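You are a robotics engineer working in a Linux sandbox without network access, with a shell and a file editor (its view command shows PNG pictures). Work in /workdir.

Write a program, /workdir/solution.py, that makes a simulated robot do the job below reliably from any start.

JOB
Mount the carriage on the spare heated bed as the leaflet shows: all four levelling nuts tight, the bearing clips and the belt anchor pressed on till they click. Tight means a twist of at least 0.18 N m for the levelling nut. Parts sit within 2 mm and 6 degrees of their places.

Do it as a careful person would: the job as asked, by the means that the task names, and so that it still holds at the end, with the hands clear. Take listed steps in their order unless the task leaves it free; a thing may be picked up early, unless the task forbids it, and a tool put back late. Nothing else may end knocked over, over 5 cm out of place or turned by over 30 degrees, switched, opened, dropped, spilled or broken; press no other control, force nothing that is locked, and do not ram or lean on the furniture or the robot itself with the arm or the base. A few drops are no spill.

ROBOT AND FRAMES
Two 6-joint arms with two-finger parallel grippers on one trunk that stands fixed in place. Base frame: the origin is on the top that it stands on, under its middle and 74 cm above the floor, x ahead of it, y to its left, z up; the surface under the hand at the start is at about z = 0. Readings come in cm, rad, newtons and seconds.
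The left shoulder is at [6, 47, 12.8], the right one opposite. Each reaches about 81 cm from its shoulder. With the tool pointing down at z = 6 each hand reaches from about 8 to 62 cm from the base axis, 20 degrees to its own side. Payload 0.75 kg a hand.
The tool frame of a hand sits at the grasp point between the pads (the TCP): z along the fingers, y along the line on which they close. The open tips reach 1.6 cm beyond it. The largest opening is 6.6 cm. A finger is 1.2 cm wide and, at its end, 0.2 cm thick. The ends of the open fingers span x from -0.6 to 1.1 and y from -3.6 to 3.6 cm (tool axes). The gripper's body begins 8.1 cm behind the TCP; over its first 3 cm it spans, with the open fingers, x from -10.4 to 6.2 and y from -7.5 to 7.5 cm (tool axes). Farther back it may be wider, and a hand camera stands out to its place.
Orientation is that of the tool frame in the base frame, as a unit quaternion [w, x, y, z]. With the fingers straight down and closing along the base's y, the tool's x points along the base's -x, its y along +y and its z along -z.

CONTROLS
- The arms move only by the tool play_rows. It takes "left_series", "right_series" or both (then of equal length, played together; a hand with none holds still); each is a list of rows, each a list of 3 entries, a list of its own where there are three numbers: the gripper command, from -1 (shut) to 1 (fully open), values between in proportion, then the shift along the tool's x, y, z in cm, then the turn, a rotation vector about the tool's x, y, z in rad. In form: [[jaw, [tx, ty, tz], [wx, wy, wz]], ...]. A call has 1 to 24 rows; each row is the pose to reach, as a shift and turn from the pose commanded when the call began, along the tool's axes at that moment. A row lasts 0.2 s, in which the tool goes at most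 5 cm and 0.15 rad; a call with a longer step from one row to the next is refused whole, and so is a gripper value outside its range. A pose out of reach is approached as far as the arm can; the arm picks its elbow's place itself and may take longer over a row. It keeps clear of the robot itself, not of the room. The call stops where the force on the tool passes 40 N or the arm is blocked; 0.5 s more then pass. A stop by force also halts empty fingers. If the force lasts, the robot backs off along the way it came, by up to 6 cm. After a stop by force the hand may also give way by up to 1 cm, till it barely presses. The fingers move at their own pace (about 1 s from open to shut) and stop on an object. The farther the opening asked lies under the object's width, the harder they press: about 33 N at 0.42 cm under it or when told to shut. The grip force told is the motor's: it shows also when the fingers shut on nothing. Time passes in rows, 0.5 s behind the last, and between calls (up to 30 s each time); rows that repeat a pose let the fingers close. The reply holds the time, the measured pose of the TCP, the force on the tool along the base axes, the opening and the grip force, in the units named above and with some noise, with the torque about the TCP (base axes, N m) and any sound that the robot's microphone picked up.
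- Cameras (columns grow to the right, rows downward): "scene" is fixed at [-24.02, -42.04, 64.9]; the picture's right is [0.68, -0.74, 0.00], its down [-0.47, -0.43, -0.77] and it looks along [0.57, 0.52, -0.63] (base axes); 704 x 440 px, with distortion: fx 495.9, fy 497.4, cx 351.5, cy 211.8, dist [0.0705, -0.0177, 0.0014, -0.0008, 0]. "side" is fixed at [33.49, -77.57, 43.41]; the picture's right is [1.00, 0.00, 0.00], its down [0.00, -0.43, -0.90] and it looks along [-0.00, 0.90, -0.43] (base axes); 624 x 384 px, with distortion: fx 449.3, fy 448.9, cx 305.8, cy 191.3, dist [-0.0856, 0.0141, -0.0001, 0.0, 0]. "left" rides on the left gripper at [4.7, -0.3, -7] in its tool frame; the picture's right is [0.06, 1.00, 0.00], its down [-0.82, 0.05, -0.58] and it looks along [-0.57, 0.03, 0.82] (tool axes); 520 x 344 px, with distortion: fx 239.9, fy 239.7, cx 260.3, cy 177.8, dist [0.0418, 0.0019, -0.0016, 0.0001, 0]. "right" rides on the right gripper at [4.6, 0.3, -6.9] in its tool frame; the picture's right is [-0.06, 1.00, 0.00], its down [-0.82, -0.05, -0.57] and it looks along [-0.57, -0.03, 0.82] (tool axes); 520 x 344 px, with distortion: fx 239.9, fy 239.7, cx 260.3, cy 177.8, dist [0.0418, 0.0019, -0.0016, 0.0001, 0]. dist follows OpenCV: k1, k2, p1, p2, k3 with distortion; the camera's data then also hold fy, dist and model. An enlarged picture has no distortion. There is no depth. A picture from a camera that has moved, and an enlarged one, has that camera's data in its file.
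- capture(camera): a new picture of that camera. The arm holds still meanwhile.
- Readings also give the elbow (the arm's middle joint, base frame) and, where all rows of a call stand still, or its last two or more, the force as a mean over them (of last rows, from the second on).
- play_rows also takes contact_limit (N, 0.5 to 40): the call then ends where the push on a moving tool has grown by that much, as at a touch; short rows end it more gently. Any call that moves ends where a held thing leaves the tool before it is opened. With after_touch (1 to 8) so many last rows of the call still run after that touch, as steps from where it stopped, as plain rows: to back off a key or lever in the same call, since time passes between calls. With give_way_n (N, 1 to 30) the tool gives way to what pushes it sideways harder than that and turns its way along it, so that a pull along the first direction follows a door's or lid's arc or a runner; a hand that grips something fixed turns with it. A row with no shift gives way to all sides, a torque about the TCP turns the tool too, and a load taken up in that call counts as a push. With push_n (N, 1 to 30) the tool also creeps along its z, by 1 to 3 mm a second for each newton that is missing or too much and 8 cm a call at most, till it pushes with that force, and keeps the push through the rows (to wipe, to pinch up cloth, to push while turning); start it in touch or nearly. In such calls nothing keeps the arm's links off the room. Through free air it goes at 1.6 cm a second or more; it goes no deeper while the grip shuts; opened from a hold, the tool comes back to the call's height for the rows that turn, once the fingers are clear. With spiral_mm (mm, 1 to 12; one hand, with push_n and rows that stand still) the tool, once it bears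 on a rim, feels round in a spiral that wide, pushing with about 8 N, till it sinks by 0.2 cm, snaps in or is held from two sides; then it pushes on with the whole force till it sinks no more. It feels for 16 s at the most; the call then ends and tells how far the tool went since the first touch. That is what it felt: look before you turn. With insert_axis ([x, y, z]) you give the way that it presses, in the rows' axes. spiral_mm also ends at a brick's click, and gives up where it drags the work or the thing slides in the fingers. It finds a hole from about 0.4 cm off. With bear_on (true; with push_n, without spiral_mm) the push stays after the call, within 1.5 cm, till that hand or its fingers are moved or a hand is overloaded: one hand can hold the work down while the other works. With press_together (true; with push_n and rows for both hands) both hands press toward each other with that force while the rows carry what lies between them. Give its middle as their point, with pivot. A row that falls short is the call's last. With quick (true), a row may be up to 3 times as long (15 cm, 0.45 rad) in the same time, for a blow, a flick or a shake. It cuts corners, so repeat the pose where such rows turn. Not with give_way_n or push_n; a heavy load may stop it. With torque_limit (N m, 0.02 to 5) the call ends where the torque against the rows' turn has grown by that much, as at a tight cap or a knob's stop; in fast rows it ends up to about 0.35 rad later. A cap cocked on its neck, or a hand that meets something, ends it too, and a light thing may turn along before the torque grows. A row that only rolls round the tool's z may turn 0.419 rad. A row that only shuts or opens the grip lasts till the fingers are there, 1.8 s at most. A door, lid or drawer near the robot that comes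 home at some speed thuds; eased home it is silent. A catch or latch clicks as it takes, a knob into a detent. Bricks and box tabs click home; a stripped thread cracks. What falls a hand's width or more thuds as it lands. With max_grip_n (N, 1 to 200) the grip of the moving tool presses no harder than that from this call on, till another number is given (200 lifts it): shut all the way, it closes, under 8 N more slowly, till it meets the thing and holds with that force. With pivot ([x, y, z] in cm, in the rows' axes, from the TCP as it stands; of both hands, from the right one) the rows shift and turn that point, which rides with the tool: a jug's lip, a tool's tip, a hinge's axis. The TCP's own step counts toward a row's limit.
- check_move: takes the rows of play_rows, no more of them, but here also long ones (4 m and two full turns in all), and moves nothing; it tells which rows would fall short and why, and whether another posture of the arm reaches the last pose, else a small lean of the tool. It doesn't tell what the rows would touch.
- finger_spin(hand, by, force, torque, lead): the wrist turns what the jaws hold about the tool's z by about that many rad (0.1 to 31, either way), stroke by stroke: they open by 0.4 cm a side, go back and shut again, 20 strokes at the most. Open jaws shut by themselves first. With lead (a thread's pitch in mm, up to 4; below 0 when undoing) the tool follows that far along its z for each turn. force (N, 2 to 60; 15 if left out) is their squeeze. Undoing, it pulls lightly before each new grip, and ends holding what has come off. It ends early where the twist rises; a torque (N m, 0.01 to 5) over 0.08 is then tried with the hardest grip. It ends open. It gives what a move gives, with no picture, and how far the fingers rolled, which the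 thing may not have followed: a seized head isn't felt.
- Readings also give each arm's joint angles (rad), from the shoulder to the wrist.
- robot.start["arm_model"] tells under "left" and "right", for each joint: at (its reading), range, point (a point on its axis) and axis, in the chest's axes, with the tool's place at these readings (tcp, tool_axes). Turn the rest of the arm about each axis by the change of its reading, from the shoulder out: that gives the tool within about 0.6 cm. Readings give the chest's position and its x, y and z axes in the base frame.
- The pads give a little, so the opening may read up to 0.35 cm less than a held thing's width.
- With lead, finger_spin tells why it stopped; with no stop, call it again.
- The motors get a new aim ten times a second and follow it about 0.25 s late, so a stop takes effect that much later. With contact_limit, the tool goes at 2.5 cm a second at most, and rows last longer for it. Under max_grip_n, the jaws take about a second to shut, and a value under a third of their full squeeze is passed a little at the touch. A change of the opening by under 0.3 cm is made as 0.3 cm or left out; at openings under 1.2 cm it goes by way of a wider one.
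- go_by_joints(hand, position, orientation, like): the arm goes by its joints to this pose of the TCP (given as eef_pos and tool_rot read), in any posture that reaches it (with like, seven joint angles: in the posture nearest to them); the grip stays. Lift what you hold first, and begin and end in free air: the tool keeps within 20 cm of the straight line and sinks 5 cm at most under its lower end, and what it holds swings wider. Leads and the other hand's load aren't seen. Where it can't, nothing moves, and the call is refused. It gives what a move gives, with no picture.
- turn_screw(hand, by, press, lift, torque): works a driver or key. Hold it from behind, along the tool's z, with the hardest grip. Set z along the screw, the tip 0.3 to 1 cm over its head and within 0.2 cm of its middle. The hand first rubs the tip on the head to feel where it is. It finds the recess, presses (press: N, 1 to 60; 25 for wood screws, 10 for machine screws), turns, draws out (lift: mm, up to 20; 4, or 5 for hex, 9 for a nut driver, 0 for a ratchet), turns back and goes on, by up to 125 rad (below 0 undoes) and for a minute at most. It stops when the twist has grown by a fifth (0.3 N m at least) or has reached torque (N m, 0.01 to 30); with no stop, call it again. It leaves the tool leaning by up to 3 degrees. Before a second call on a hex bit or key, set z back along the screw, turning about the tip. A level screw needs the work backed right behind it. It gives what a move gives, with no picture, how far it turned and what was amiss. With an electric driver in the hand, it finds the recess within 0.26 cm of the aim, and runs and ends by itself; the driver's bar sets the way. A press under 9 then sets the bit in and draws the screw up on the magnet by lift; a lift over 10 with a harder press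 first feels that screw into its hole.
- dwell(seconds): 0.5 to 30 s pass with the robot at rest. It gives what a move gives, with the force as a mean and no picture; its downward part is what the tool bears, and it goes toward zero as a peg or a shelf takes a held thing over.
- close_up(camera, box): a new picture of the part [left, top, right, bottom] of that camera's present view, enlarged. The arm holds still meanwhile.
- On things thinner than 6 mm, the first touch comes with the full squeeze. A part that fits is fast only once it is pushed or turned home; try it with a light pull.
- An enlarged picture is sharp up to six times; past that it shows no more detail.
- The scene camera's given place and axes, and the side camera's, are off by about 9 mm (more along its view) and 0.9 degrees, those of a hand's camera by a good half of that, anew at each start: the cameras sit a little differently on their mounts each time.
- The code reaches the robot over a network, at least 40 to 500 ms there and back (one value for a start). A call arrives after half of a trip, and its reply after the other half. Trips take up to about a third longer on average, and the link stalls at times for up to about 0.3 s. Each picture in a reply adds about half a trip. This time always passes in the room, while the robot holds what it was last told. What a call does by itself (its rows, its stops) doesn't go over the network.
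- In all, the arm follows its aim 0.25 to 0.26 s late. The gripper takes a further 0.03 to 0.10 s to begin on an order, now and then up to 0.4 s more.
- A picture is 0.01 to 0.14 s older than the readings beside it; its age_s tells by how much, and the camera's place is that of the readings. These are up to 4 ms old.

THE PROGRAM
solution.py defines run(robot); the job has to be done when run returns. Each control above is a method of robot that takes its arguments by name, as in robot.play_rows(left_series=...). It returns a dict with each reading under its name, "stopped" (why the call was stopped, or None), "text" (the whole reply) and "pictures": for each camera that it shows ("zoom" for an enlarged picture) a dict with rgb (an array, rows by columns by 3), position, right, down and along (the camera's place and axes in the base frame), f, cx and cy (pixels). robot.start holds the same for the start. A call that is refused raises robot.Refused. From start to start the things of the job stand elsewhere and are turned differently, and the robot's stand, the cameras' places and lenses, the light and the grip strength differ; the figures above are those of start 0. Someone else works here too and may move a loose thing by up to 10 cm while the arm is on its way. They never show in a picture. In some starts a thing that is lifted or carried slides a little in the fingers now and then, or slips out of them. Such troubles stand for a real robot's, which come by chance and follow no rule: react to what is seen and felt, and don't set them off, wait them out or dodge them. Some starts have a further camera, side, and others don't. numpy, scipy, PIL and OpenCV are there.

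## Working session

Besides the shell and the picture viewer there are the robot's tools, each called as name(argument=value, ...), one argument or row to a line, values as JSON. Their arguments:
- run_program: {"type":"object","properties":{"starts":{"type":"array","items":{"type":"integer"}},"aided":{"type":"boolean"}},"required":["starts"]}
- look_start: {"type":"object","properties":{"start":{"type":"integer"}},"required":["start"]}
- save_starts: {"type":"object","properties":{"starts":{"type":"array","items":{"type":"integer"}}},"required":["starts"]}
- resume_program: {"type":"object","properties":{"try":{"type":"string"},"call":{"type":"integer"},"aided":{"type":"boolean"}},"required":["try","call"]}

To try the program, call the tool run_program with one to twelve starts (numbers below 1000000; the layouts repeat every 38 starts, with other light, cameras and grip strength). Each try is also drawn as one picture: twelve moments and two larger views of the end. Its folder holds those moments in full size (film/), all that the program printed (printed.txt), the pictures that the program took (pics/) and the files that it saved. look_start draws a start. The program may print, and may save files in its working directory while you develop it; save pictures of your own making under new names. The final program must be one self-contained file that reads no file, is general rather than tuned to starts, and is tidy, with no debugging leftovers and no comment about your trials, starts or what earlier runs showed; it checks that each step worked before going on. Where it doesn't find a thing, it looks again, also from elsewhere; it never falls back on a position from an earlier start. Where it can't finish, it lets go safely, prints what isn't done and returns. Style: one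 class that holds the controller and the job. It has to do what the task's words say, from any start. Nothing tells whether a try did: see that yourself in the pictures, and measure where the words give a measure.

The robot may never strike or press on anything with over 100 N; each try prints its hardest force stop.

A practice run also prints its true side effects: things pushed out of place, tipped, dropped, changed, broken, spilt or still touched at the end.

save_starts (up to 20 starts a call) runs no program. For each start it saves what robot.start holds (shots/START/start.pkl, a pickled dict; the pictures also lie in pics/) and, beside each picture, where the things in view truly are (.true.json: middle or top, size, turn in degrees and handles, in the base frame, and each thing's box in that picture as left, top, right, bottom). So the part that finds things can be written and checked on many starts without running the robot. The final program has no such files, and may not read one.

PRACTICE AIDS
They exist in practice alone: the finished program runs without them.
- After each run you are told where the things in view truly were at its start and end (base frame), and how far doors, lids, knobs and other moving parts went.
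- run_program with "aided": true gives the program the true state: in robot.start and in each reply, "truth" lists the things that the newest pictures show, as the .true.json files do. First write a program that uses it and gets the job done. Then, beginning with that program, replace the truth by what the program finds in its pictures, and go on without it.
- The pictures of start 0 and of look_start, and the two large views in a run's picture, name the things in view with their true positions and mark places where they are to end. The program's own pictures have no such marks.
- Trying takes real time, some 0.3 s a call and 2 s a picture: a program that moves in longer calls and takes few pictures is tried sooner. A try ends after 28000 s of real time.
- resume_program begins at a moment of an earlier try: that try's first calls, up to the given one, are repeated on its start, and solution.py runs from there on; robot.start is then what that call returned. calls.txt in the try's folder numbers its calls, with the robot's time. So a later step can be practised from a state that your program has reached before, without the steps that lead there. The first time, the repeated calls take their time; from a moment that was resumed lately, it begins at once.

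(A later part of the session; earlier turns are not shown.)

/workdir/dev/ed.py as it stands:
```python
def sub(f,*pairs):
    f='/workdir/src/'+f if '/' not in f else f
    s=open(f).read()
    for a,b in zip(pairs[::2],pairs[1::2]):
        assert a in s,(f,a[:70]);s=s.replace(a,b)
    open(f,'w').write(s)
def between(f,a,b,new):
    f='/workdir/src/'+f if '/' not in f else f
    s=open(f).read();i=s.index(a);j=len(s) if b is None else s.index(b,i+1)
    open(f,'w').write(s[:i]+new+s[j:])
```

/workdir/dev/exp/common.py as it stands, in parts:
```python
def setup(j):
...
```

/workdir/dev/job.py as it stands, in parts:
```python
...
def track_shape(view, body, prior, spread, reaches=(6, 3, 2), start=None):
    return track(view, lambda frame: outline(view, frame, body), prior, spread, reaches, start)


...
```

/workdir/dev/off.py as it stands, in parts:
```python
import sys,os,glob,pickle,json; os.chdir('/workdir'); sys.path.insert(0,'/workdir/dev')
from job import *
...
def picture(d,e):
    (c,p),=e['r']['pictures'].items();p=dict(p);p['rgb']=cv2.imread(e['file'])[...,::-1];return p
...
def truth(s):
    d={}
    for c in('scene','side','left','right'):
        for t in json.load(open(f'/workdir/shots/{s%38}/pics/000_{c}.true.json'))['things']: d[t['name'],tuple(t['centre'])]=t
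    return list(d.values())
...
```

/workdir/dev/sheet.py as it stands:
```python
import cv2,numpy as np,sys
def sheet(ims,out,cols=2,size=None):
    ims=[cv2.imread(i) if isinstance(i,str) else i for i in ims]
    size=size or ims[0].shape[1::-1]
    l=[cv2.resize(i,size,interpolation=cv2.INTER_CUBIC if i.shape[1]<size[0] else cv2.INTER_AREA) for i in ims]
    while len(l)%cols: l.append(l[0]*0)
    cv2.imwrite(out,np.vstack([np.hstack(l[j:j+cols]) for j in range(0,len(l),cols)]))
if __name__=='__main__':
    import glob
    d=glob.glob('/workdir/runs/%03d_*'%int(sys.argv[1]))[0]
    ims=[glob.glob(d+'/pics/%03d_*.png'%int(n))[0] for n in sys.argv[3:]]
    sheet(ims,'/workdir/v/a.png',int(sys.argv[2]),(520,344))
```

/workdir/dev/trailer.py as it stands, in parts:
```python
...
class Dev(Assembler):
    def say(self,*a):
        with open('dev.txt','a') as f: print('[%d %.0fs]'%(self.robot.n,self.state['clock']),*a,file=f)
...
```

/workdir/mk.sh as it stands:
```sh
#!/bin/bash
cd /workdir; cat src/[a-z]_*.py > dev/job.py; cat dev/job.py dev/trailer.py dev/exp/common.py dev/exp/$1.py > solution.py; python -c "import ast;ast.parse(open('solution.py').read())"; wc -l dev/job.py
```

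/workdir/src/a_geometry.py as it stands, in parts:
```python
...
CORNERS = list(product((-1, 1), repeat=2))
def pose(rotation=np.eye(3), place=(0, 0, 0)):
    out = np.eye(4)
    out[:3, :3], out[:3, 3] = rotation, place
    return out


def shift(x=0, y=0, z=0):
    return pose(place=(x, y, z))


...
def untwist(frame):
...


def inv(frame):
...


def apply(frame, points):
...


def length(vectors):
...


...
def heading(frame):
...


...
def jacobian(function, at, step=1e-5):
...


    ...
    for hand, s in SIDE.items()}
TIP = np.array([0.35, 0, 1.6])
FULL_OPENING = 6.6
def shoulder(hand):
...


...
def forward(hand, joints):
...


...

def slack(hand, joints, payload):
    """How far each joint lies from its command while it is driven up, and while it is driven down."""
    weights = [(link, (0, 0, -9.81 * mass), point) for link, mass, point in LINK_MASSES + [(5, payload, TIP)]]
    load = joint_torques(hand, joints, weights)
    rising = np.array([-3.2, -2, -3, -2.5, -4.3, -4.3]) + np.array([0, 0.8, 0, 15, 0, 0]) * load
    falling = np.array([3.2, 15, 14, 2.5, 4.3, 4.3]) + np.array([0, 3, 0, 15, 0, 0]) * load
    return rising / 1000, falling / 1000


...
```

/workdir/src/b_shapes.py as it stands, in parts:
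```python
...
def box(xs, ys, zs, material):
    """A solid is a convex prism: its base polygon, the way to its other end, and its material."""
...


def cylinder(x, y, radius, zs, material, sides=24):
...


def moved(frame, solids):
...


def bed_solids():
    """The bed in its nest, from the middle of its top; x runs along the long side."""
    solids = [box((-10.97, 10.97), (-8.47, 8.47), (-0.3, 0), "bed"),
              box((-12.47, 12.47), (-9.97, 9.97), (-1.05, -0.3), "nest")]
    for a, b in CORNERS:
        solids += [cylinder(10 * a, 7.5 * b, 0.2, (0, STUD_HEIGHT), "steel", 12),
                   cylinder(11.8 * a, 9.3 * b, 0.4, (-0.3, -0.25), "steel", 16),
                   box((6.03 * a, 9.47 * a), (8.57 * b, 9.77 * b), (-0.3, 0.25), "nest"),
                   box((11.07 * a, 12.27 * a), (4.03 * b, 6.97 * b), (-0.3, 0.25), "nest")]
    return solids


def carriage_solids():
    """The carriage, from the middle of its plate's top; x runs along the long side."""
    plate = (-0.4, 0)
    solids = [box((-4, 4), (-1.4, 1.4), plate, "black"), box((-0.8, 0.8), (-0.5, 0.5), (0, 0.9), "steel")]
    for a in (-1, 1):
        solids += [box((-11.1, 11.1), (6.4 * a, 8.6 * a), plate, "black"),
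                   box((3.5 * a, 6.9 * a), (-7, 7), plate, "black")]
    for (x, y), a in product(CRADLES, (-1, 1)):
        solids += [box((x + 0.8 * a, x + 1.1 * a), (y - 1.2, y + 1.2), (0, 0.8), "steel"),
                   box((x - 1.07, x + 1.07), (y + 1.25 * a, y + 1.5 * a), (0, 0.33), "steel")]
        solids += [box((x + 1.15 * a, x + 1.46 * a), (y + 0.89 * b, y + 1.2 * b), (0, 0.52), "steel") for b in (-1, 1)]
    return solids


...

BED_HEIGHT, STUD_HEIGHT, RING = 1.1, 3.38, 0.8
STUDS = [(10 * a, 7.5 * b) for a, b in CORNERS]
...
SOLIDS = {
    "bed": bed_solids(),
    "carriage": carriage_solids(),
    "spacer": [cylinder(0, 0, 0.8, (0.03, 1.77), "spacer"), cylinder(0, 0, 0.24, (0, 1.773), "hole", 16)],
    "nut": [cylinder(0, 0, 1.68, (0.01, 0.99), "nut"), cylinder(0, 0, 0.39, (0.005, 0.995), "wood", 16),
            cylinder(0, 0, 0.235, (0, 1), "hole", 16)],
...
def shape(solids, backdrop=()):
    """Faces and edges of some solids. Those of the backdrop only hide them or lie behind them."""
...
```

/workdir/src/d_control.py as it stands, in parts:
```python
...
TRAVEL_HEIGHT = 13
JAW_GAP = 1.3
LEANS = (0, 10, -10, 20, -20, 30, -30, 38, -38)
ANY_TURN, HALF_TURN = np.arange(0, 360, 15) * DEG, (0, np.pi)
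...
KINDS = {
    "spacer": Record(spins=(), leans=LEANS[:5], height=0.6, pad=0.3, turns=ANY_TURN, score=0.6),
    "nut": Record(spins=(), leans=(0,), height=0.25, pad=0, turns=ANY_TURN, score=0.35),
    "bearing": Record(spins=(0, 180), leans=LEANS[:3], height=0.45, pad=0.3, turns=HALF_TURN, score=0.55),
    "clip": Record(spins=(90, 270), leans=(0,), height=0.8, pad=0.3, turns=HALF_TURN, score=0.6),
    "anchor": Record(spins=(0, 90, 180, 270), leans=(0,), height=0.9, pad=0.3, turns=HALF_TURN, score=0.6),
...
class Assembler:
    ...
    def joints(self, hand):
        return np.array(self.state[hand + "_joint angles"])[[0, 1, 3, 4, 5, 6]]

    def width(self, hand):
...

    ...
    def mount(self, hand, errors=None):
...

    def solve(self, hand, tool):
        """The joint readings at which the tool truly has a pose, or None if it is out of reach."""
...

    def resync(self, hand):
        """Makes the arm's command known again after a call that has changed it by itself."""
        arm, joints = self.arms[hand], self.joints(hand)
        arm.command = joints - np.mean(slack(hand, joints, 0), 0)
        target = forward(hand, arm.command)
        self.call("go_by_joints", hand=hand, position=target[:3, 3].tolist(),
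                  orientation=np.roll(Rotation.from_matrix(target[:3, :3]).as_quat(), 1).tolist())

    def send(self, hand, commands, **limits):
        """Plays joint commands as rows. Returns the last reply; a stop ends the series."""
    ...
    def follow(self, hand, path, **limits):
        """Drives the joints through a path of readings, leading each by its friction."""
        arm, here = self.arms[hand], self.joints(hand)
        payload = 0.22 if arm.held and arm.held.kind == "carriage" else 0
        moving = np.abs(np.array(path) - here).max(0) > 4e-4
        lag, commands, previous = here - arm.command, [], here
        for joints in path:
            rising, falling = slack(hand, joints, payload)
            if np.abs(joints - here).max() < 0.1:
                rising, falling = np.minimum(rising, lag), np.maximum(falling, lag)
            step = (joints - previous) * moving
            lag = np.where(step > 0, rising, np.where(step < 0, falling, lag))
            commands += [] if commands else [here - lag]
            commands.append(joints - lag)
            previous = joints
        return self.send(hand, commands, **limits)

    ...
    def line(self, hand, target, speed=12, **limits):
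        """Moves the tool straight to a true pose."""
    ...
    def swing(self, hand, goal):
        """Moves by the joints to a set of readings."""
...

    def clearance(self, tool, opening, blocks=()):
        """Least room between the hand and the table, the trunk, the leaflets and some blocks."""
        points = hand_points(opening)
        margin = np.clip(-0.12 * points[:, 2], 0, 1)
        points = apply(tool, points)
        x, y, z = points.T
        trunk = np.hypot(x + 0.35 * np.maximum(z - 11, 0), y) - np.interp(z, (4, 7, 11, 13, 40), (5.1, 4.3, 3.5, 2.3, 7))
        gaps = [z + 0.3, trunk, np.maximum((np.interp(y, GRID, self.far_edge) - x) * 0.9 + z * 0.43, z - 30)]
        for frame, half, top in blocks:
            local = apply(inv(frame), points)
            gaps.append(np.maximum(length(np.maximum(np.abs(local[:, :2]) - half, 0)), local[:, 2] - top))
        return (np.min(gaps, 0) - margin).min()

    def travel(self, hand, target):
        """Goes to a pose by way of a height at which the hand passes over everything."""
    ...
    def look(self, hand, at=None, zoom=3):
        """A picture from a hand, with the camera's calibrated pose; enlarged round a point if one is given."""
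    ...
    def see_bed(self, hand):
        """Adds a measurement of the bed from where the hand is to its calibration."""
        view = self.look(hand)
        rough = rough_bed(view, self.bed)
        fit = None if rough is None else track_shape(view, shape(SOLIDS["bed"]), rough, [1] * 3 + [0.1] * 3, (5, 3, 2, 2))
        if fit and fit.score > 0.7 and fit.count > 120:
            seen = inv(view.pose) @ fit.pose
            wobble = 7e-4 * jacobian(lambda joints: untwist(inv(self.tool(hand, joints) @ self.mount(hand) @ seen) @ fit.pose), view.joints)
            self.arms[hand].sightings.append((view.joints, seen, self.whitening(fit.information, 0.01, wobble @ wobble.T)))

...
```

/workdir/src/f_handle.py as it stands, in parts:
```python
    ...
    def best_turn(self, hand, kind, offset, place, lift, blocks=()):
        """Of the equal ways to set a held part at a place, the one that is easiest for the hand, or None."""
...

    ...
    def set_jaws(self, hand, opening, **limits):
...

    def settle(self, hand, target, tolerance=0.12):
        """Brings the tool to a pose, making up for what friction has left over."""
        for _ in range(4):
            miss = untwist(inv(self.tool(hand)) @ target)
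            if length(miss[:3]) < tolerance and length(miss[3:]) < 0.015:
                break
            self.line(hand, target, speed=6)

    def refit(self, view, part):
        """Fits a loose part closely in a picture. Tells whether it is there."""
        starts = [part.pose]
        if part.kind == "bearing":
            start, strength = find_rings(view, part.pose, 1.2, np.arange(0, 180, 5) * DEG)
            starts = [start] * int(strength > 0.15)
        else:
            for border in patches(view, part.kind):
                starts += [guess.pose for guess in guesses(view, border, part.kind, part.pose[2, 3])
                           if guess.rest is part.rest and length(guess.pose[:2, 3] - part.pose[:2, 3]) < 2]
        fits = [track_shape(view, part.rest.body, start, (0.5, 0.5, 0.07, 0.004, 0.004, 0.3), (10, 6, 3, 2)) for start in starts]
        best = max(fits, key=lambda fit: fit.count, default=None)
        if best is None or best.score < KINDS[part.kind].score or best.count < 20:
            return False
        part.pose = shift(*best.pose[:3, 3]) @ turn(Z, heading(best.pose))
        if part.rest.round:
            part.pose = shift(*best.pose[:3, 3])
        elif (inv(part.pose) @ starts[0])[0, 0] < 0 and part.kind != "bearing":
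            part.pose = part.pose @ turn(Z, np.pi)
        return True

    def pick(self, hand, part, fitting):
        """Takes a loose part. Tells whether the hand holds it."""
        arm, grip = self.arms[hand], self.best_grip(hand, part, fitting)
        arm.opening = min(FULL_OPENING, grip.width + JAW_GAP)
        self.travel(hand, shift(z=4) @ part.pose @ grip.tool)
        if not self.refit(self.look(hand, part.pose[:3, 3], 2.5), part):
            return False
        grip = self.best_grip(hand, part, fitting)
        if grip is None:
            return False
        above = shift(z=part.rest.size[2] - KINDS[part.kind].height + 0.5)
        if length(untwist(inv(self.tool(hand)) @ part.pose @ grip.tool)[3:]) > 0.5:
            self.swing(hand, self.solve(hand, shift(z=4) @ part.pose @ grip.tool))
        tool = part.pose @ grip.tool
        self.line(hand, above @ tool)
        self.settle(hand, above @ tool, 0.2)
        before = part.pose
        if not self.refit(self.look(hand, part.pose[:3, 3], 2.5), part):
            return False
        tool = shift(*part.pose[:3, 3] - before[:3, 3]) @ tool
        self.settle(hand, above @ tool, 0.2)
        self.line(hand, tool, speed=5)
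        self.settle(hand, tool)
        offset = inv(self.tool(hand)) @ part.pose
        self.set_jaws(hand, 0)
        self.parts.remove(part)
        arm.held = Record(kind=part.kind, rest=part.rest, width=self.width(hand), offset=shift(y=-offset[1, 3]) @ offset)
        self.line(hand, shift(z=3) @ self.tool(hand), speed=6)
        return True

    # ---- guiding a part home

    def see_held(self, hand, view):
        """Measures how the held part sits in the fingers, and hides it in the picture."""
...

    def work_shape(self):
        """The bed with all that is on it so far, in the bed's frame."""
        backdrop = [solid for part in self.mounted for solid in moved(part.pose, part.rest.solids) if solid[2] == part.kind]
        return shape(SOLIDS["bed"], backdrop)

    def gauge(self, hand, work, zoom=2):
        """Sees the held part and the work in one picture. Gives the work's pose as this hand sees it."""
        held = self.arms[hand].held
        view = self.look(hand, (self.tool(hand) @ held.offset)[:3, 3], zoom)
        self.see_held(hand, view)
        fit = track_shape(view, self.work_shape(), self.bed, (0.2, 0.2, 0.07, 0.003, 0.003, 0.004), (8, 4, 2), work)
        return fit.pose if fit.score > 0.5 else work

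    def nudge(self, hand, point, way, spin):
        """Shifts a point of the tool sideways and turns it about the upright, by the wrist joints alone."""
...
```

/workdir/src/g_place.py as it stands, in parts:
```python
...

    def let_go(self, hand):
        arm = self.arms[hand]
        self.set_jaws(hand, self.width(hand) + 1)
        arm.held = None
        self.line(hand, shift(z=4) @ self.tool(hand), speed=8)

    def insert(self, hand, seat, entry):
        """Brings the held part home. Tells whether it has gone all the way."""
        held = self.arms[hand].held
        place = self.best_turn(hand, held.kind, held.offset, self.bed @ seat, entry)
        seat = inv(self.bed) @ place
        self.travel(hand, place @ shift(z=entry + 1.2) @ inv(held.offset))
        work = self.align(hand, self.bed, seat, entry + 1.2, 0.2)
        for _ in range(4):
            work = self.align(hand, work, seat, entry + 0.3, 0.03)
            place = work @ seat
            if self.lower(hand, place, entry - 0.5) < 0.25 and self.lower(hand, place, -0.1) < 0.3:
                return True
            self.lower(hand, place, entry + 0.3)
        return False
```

```bash
cd /workdir; cat > /tmp/p1.py <<'E'
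import sys; sys.path.insert(0,'/workdir/dev')
from ed import *
sub('b_shapes.py','''"spacer": [cylinder(0, 0, 0.8, (0.03, 1.77), "spacer"), cylinder(0, 0, 0.24, (0, 1.773), "hole", 16)],''',
 '''"spacer": [cylinder(0, 0, 0.8, (0.05, 1.75), "spacer"), cylinder(0, 0, 0.225, (0, 1.77), "hole", 16)],''')
sub('d_control.py','''        return np.array(self.state[hand + "_joint angles"])[[0, 1, 3, 4, 5, 6]]
''','''        """The joint readings, refined with the finer reading of the tool's place."""
        joints = np.array(self.state[hand + "_joint angles"])[[0, 1, 3, 4, 5, 6]]
        places = forward(hand, joints + 1e-5 * np.eye(7, 6))[:, :3, 3]
        return joints + 1e-5 * (self.state[hand + "_eef_pos"] - places[6]) @ np.linalg.pinv(places[:6] - places[6])
''',
'''        payload = 0.22 if arm.held and arm.held.kind == "carriage" else 0
''','',
'''slack(hand, joints, payload)
            if np''','''self.slack(hand, joints)
            if np''',
'''        arm.command = joints - np.mean(slack(hand, joints, 0), 0)''','''        arm.command = joints - np.mean(self.slack(hand, joints), 0)''',
'''    def resync(self, hand):''','''    def slack(self, hand, joints):
        held = self.arms[hand].held
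        return joint_slack(hand, joints, 0.22 if held and held.kind == "carriage" else 0)

    def resync(self, hand):''',
'''    def clearance(self, tool, opening, blocks=()):''','''    def relax(self, hand):
        """Puts each joint's command in the middle of its friction, where the joint doesn't creep."""
        joints = self.joints(hand)
        self.send(hand, list(np.linspace(self.arms[hand].command, joints - np.mean(self.slack(hand, joints), 0), 4)[1:]))

    def radius(self, hand):
        return length(self.tool(hand)[:2, 3] - shoulder(hand)[:2])

    def sink(self, hand, depth):
        """Lowers or lifts the tool a little by the shoulder alone, which gives the cleanest path."""
        arm, joints = self.arms[hand], self.joints(hand)
        goal = arm.command.copy()
        goal[1] = joints[1] + depth / self.radius(hand) - self.slack(hand, joints)[int(depth < 0)][1]
        self.send(hand, list(np.linspace(arm.command, goal, 5)[1:]))

    def hover(self, hand, tool, height):
        """Goes to where the shoulder alone can lower the tool by a height into a pose."""
        joints = self.solve(hand, tool)
        if joints is not None:
            self.line(hand, self.tool(hand, joints - SHOULDER * height / self.radius(hand)), speed=6)
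            self.relax(hand)

    def trim(self, hand, offset, goal, tolerance, twist_tolerance):
        """Steers the wrist until a frame on the tool, lowered by the shoulder, would land on a goal."""
        def miss(joints):
            for _ in range(2):
                joints = joints + SHOULDER * ((self.tool(hand, joints) @ offset)[2, 3] - goal[2, 3]) / radius
            landed = self.tool(hand, joints) @ offset
            return np.r_[goal[:2, 3] - landed[:2, 3], heading(goal @ inv(landed))]

        radius = self.radius(hand)
        for attempt in range(10):
            joints = self.joints(hand)
            error = miss(joints)
            self.say('  trim', error * [1, 1, 57])
            if length(error[:2]) < tolerance * (1 + attempt / 10) and abs(error[2]) < twist_tolerance * (1 + attempt / 10):
                break
            step = -np.linalg.solve(jacobian(miss, joints)[:, 3:], error)
            command = self.arms[hand].command + np.r_[0, 0, 0, step] * (1 if length(error[:2]) > 0.15 else 0.7)
            # The robot ignores very small changes, so the shoulder makes a detour within its friction.
            self.send(hand, [command - 0.005 * SHOULDER, command] * 2)

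    def feel_down(self, hand, offset, height, step=0.25):
        """Lowers a frame on the tool to a height, or until it meets something. Tells how far above it stays."""
        def above():
            return (self.tool(hand) @ offset)[2, 3] - height

        self.sink(hand, max(above() - 2 * step, 0.1))
        pressed = 0
        while above() > 0.05 and pressed < (0.3 if above() < 3 * step else 0.6):
            before, way = above(), min(step, above() + 0.05)
            command = self.arms[hand].command + SHOULDER * way / self.radius(hand)
            self.send(hand, [command] * 2)
            pressed = max(0, pressed + way - before + above())
            self.say('  feel %.2f %.2f' % (above(), pressed), (self.tool(hand) @ offset)[:2, 3], self.state[hand + '_wrist_force'])
        return above()

    def clearance(self, tool, opening, blocks=()):''')
sub('a_geometry.py','def slack(hand','def joint_slack(hand','TIP = np','SHOULDER = np.eye(6)[1]\nTIP = np')
between('f_handle.py','    def settle(','    def refit(','')
between('f_handle.py','        above = shift(z=part.rest.size[2]','    # ---- guiding','''        if length(untwist(inv(self.tool(hand)) @ part.pose @ grip.tool)[3:]) > 0.5:
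            self.swing(hand, self.solve(hand, shift(z=4) @ part.pose @ grip.tool))
        tool, before = part.pose @ grip.tool, part.pose
        self.line(hand, shift(z=part.rest.size[2] - KINDS[part.kind].height + 0.7) @ tool)
        if not self.refit(self.look(hand, part.pose[:3, 3], 2.5), part):
            return False
        tool = shift(*part.pose[:3, 3] - before[:3, 3]) @ tool
        self.hover(hand, tool, 0.8)
        self.trim(hand, shift(*TIP), tool @ shift(*TIP), 0.12, 0.03)
        self.feel_down(hand, shift(*TIP), apply(tool, TIP)[2] + 0.05)
        offset = inv(self.tool(hand)) @ part.pose
        self.set_jaws(hand, 0)
        self.parts = [other for other in self.parts if other is not part]
        arm.held = Record(kind=part.kind, rest=part.rest, width=self.width(hand), offset=shift(y=-offset[1, 3]) @ offset)
        self.line(hand, shift(z=3) @ self.tool(hand), speed=6)
        return True

''')
between('f_handle.py','    def work_shape(',None,'''    def work_shape(self):
        """The bed with all that is on it so far, in the bed's frame."""
        backdrop = [solid for part in self.mounted for solid in moved(part.pose, part.rest.solids) if solid[2] == part.kind]
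        return shape(SOLIDS["bed"], backdrop + SOLIDS["nest"])

    def gauge(self, hand, work, zoom=2):
        """Sees the held part and the work in one picture. Gives the work's pose as this hand sees it."""
        held = self.arms[hand].held
        view = self.look(hand, (self.tool(hand) @ held.offset)[:3, 3], zoom)
        self.see_held(hand, view)
        fit = track_shape(view, self.work_shape(), self.bed, (0.2, 0.2, 0.02, 0.002, 0.002, 0.006), (8, 4, 2), work)
        self.say('gauge %.2f' % fit.score, untwist(inv(self.bed) @ fit.pose) * [1, 1, 1, 57, 57, 57], held.offset[:3, 3])
        return fit.pose if fit.score > 0.5 else work
''')
between('b_shapes.py','def bed_solids','def carriage_solids','''def nest_solids():
    """The nest in which the bed lies loose, from the middle of the bed's top; x runs along the long side."""
    solids = [box((-12.47, 12.47), (-9.97, 9.97), (-1.05, -0.3), "nest")]
    for a, b in CORNERS:
        solids += [cylinder(11.8 * a, 9.3 * b, 0.4, (-0.3, -0.25), "steel", 16),
                   box((6.03 * a, 9.47 * a), (8.57 * b, 9.77 * b), (-0.3, 0.25), "nest"),
                   box((11.07 * a, 12.27 * a), (4.03 * b, 6.97 * b), (-0.3, 0.25), "nest")]
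    return solids


''')
sub('b_shapes.py','''    "bed": bed_solids(),''','''    "nest": nest_solids(),
    "bed": [box((-10.97, 10.97), (-8.47, 8.47), (-0.3, 0), "bed")]
    + [cylinder(x, y, 0.2, (0, STUD_HEIGHT - 0.2), "steel", 12) for x, y in STUDS],''','1.1, 3.38, 0.8','1.1, 3.6, 0.8')
sub('d_control.py','shape(SOLIDS["bed"]), rough','shape(SOLIDS["bed"] + SOLIDS["nest"]), rough')
open('/workdir/src/g_place.py','w').write('''
    def let_go(self, hand):
        arm = self.arms[hand]
        self.set_jaws(hand, self.width(hand) + 1)
        arm.held = None
        self.line(hand, shift(z=4) @ self.tool(hand), speed=8)

    def engage(self, hand, seat, entry):
        """Brings the held part into the mouth of its seat. Gives the seat's pose, or None if it doesn't go in."""
        held, bias = self.arms[hand].held, np.zeros(3)
        place = self.best_turn(hand, held.kind, held.offset, self.bed @ seat, entry)
        seat = inv(self.bed) @ place
        self.travel(hand, place @ shift(z=entry + 2) @ inv(held.offset))
        work = self.gauge(hand, self.bed)
        self.hover(hand, work @ seat @ shift(z=entry) @ inv(held.offset), 0.8)
        for search in SEARCH:
            work = self.gauge(hand, work)
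            goal = shift(*bias + (*search, 0)) @ work @ seat @ shift(z=entry)
            self.trim(hand, held.offset, goal, 0.05, 0.1)
            stop = self.feel_down(hand, held.offset, goal[2, 3] - 0.45) - 0.45
            self.say('stop %.2f' % stop, (self.tool(hand) @ held.offset)[:3, 3] - goal[:3, 3])
            if stop < -0.33:
                return work @ seat
            # A false height means a false distance along the camera's ray, and so tells the error sideways.
            ray = goal[:3, 3] - (self.tool(hand) @ self.mount(hand))[:3, 3]
            bias += ray / ray[2] * np.clip(stop, -0.2, 0.3)
            self.sink(hand, -0.7)
            self.relax(hand)
        return None
''')
sub('d_control.py','JAW_GAP = 1.3','JAW_GAP = 1.3\nSEARCH = [(0, 0)] * 3 + [(0.12 * np.cos(a), 0.12 * np.sin(a)) for a in 2.4 * np.arange(6)]')
E
python /tmp/p1.py; cat > dev/exp/e3.py <<'E'
RESUME='/workdir/runs/009_start0/snap_cal.pkl'
def experiment(j):
    if not RESUME: setup(j)
    h='right'
    for x,y in sorted(STUDS,key=lambda s:apply(j.bed,(*s,0))[1])[:2]:
        p=min([p for p in j.parts if p.kind=='spacer'],key=lambda p:p.pose[1,3])
        ok=j.pick(h,p,True);j.say('pick',ok,p.pose[:3,3],j.width(h))
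        if not ok: break
        place=j.engage(h,shift(x,y),STUD_HEIGHT);j.say('insert',place is not None)
        if place is None: break
        o=j.arms[h].held.offset;j.line(h,place@shift(z=.5)@inv(o),speed=4);j.say(untwist(inv(place)@j.tool(h)@o),j.state[h+'_wrist_force'])
        j.let_go(h);j.look(h)
E
./mk.sh e3
```

```text
1199 dev/job.py
```

resume_program(
  try="runs/009_start0",
  call=75,
)

```text
start 0: the program ran to its end; ended at 260 s after 65 calls; force stops 0; side effects: none; picture: runs/020_start0/film.png
truly, at the start (base frame, cm): bed carriage middle [35.9, 36.7, 1.9], turned 180.0 degrees; silicone spacer middle [19.2, -1.1, 0.9], turned 89.0 degrees; linear bearing middle [22.8, -21.1, 0.7], turned 86.0 degrees; silicone spacer middle [45.9, -17.6, 0.9], turned 175.0 degrees; linear bearing middle [41.6, -12.2, 0.7], turned 26.0 degrees; silicone spacer middle [8.8, -14.0, 0.9], turned -115.0 degrees; linear bearing middle [48.3, 18.5, 0.7], turned -29.0 degrees; silicone spacer middle [23.2, -14.0, 0.9], turned -141.0 degrees; linear bearing middle [55.9, -11.7, 0.7], turned 67.0 degrees; levelling nut middle [48.4, 0.2, 0.5], turned -101.0 degrees; levelling nut middle [21.1, -31.1, 0.5], turned 8.0 degrees; levelling nut middle [54.4, -17.6, 0.5], turned 127.0 degrees; levelling nut middle [46.4, -23.8, 0.5], turned -53.0 degrees; bearing clip middle [17.3, 3.2, 1.0], turned -65.0 degrees; bearing clip middle [22.3, -7.3, 1.0], turned -76.0 degrees; bearing clip middle [19.1, -16.5, 1.0], turned -76.0 degrees
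truly, at the end (base frame, cm): bed carriage middle [35.9, 36.7, 1.9], turned 180.0 degrees; silicone spacer middle [19.2, -1.1, 0.9], turned 89.0 degrees; linear bearing middle [22.8, -21.1, 0.7], turned 86.0 degrees; silicone spacer middle [27.2, -2.1, 2.0], turned -157.0 degrees; linear bearing middle [41.6, -12.2, 0.7], turned 26.0 degrees; silicone spacer middle [8.8, -14.0, 0.9], turned -115.0 degrees; linear bearing middle [48.3, 18.5, 0.7], turned -29.0 degrees; silicone spacer middle [42.2, -2.1, 2.0], turned -142.0 degrees; linear bearing middle [55.9, -11.7, 0.7], turned 67.0 degrees; levelling nut middle [48.4, 0.2, 0.5], turned -101.0 degrees; levelling nut middle [21.1, -31.1, 0.5], turned 8.0 degrees; levelling nut middle [54.4, -17.6, 0.5], turned 127.0 degrees; levelling nut middle [46.4, -23.8, 0.5], turned -53.0 degrees; bearing clip middle [17.3, 3.2, 1.0], turned -65.0 degrees; bearing clip middle [22.3, -7.3, 1.0], turned -76.0 degrees; bearing clip middle [19.1, -16.5, 1.0], turned -76.0 degrees
press None stops None
```

```bash
cd /workdir; cat runs/020_start0/dev.txt
```

```text
[82 179s]   trim [-0.09  0.18 -0.09]
[83 180s]   trim [-0.11  0.13 -0.07]
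[84 182s]   trim [ 0.03 -0.06  0.05]
[86 184s]   feel 0.09 0.00 [ 45.35 -17.49] [-4.8, -4.6, 0.5]
[87 185s]   feel 0.07 0.12 [ 45.41 -17.42] [-2.3, -1.1, 2.2]
[88 186s]   feel -0.13 0.04 [ 45.37 -17.45] [-3.9, -2.4, 0.4]
[90 190s] pick True [ 45.41 -17.54  -0.04] 1.29
[94 196s] gauge 0.74 [ 0.14  0.08  0.   -0.    0.    0.12] [0.3  0.   2.14]
[97 199s] gauge 0.76 [ 0.13  0.07  0.    0.02 -0.    0.  ] [ 0.28 -0.02  2.15]
[97 199s]   trim [-0.15  0.09  0.26]
[98 201s]   trim [-0.03  0.07 -0.12]
[99 202s]   trim [ 0.07 -0.03 -0.06]
[100 204s]   trim [-0.02 -0.03 -0.05]
[102 207s]   feel 0.41 0.06 [26.81 -1.76] [0.6, 0.4, 2.6]
[103 208s]   feel 0.03 0.00 [26.79 -1.83] [-2.1, -3.9, 0.5]
[103 208s] stop -0.42 [-0.04  0.   -0.42]
[103 208s] insert True
[104 210s] [-0.08  0.01  0.47  0.   -0.   -0.  ] [-0.2, 0.7, 2.5]
[115 225s]   trim [0.08 0.04 0.02]
[117 228s]   feel 0.31 0.00 [ 22.63 -13.68] [-0.9, -2.3, 1.1]
[118 229s]   feel 0.09 0.04 [ 22.59 -13.76] [0.1, -1.0, 1.4]
[119 230s]   feel -0.06 0.03 [ 22.56 -13.82] [-1.2, -2.5, 1.0]
[121 233s] pick True [ 22.66 -13.74   0.08] 1.22
[126 242s] gauge 0.88 [-0.06  0.07  0.    0.01  0.01 -0.07] [0.19 0.03 2.23]
[129 245s] gauge 0.91 [-0.08  0.06 -0.    0.01 -0.01 -0.07] [0.16 0.02 2.28]
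[129 245s]   trim [ 0.08 -0.12 -0.15]
[130 247s]   trim [ 0.09  0.02 -0.14]
[131 248s]   trim [-0.06  0.04 -0.13]
[132 250s]   trim [-0.04 -0.04  0.36]
[134 253s]   feel 0.13 0.00 [41.77 -1.97] [-8.4, -10.2, -1.2]
[135 254s]   feel 0.11 0.16 [41.8  -1.93] [0.7, 2.3, 2.7]
[136 255s]   feel -0.02 0.19 [41.8  -1.95] [-4.8, -6.3, -1.1]
[136 255s] stop -0.47 [-0.02  0.   -0.47]
[136 255s] insert True
[137 257s] [-0.04 -0.09  0.39 -0.01  0.01  0.  ] [8.9, 11.6, 0.5]
```

```bash
cd /workdir/dev; cat > t5.py <<'E'
from off import *
rows=[]
for s in range(38):
    for t in truth(s):
        if t['name']=='bed carriage': rows.append((s,t));break
print(rows[0][1])
print(' '.join('%d:(%.0f,%.0f,%.1f,%.0f)'%(s,*t['centre'],t['yaw']) for s,t in rows))
rows.sort(key=lambda r:-r[1]['centre'][1]);ims=[]
for s,t in rows[:4]+rows[-2:]:
    im=cv2.imread(f'shots/{s}/pics/000_scene.png');b=[x for x in json.load(open(f'shots/{s}/pics/000_scene.true.json'))['things'] if x['name']=='bed carriage'][0]['box']
    cx,cy=(b[0]+b[2])//2,(b[1]+b[3])//2;im=cv2.resize(im[max(0,cy-70):max(0,cy-70)+140,cx-100:cx+100],None,fx=2.2,fy=2.2,interpolation=cv2.INTER_CUBIC);cv2.putText(im,str(s),(5,20),0,.7,(255,255,255),2);ims.append(im)
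sheet(ims,'v/a.png',3)
E
python t5.py
```

```text
{'name': 'bed carriage', 'centre': [35.9, 36.7, 1.9], 'size': [22.2, 17.2, 1.3], 'yaw': 180.0, 'tilt': 0, 'foot_top_z': [1.2, 2.5]}
0:(36,37,1.9,180) 1:(41,38,1.3,92) 2:(30,44,1.9,158) 3:(35,41,1.9,136) 4:(29,42,1.5,165) 5:(29,55,1.8,32) 6:(34,38,1.9,124) 7:(34,38,1.9,-137) 8:(30,52,1.8,-124) 9:(40,42,1.8,-19) 10:(31,38,1.7,34) 11:(27,41,1.9,-15) 12:(36,48,1.8,-72) 13:(25,36,1.5,76) 14:(32,43,1.7,-56) 15:(42,33,1.8,-175) 16:(29,37,1.6,-4) 17:(30,47,1.8,-147) 18:(30,42,1.8,-139) 19:(40,41,1.8,70) 20:(27,38,1.7,-120) 21:(40,55,1.5,-99) 22:(33,37,1.9,-177) 23:(43,42,1.7,97) 24:(33,36,1.8,-82) 25:(30,36,1.7,41) 26:(26,36,1.6,-23) 27:(39,36,1.9,86) 28:(27,42,1.9,-117) 29:(30,50,1.9,128) 30:(35,50,1.8,-34) 31:(32,41,1.8,-141) 32:(31,41,1.8,-84) 33:(31,39,1.8,88) 34:(28,37,1.6,157) 35:(33,32,1.8,163) 36:(49,43,1.7,-17) 37:(37,40,1.8,93)
```

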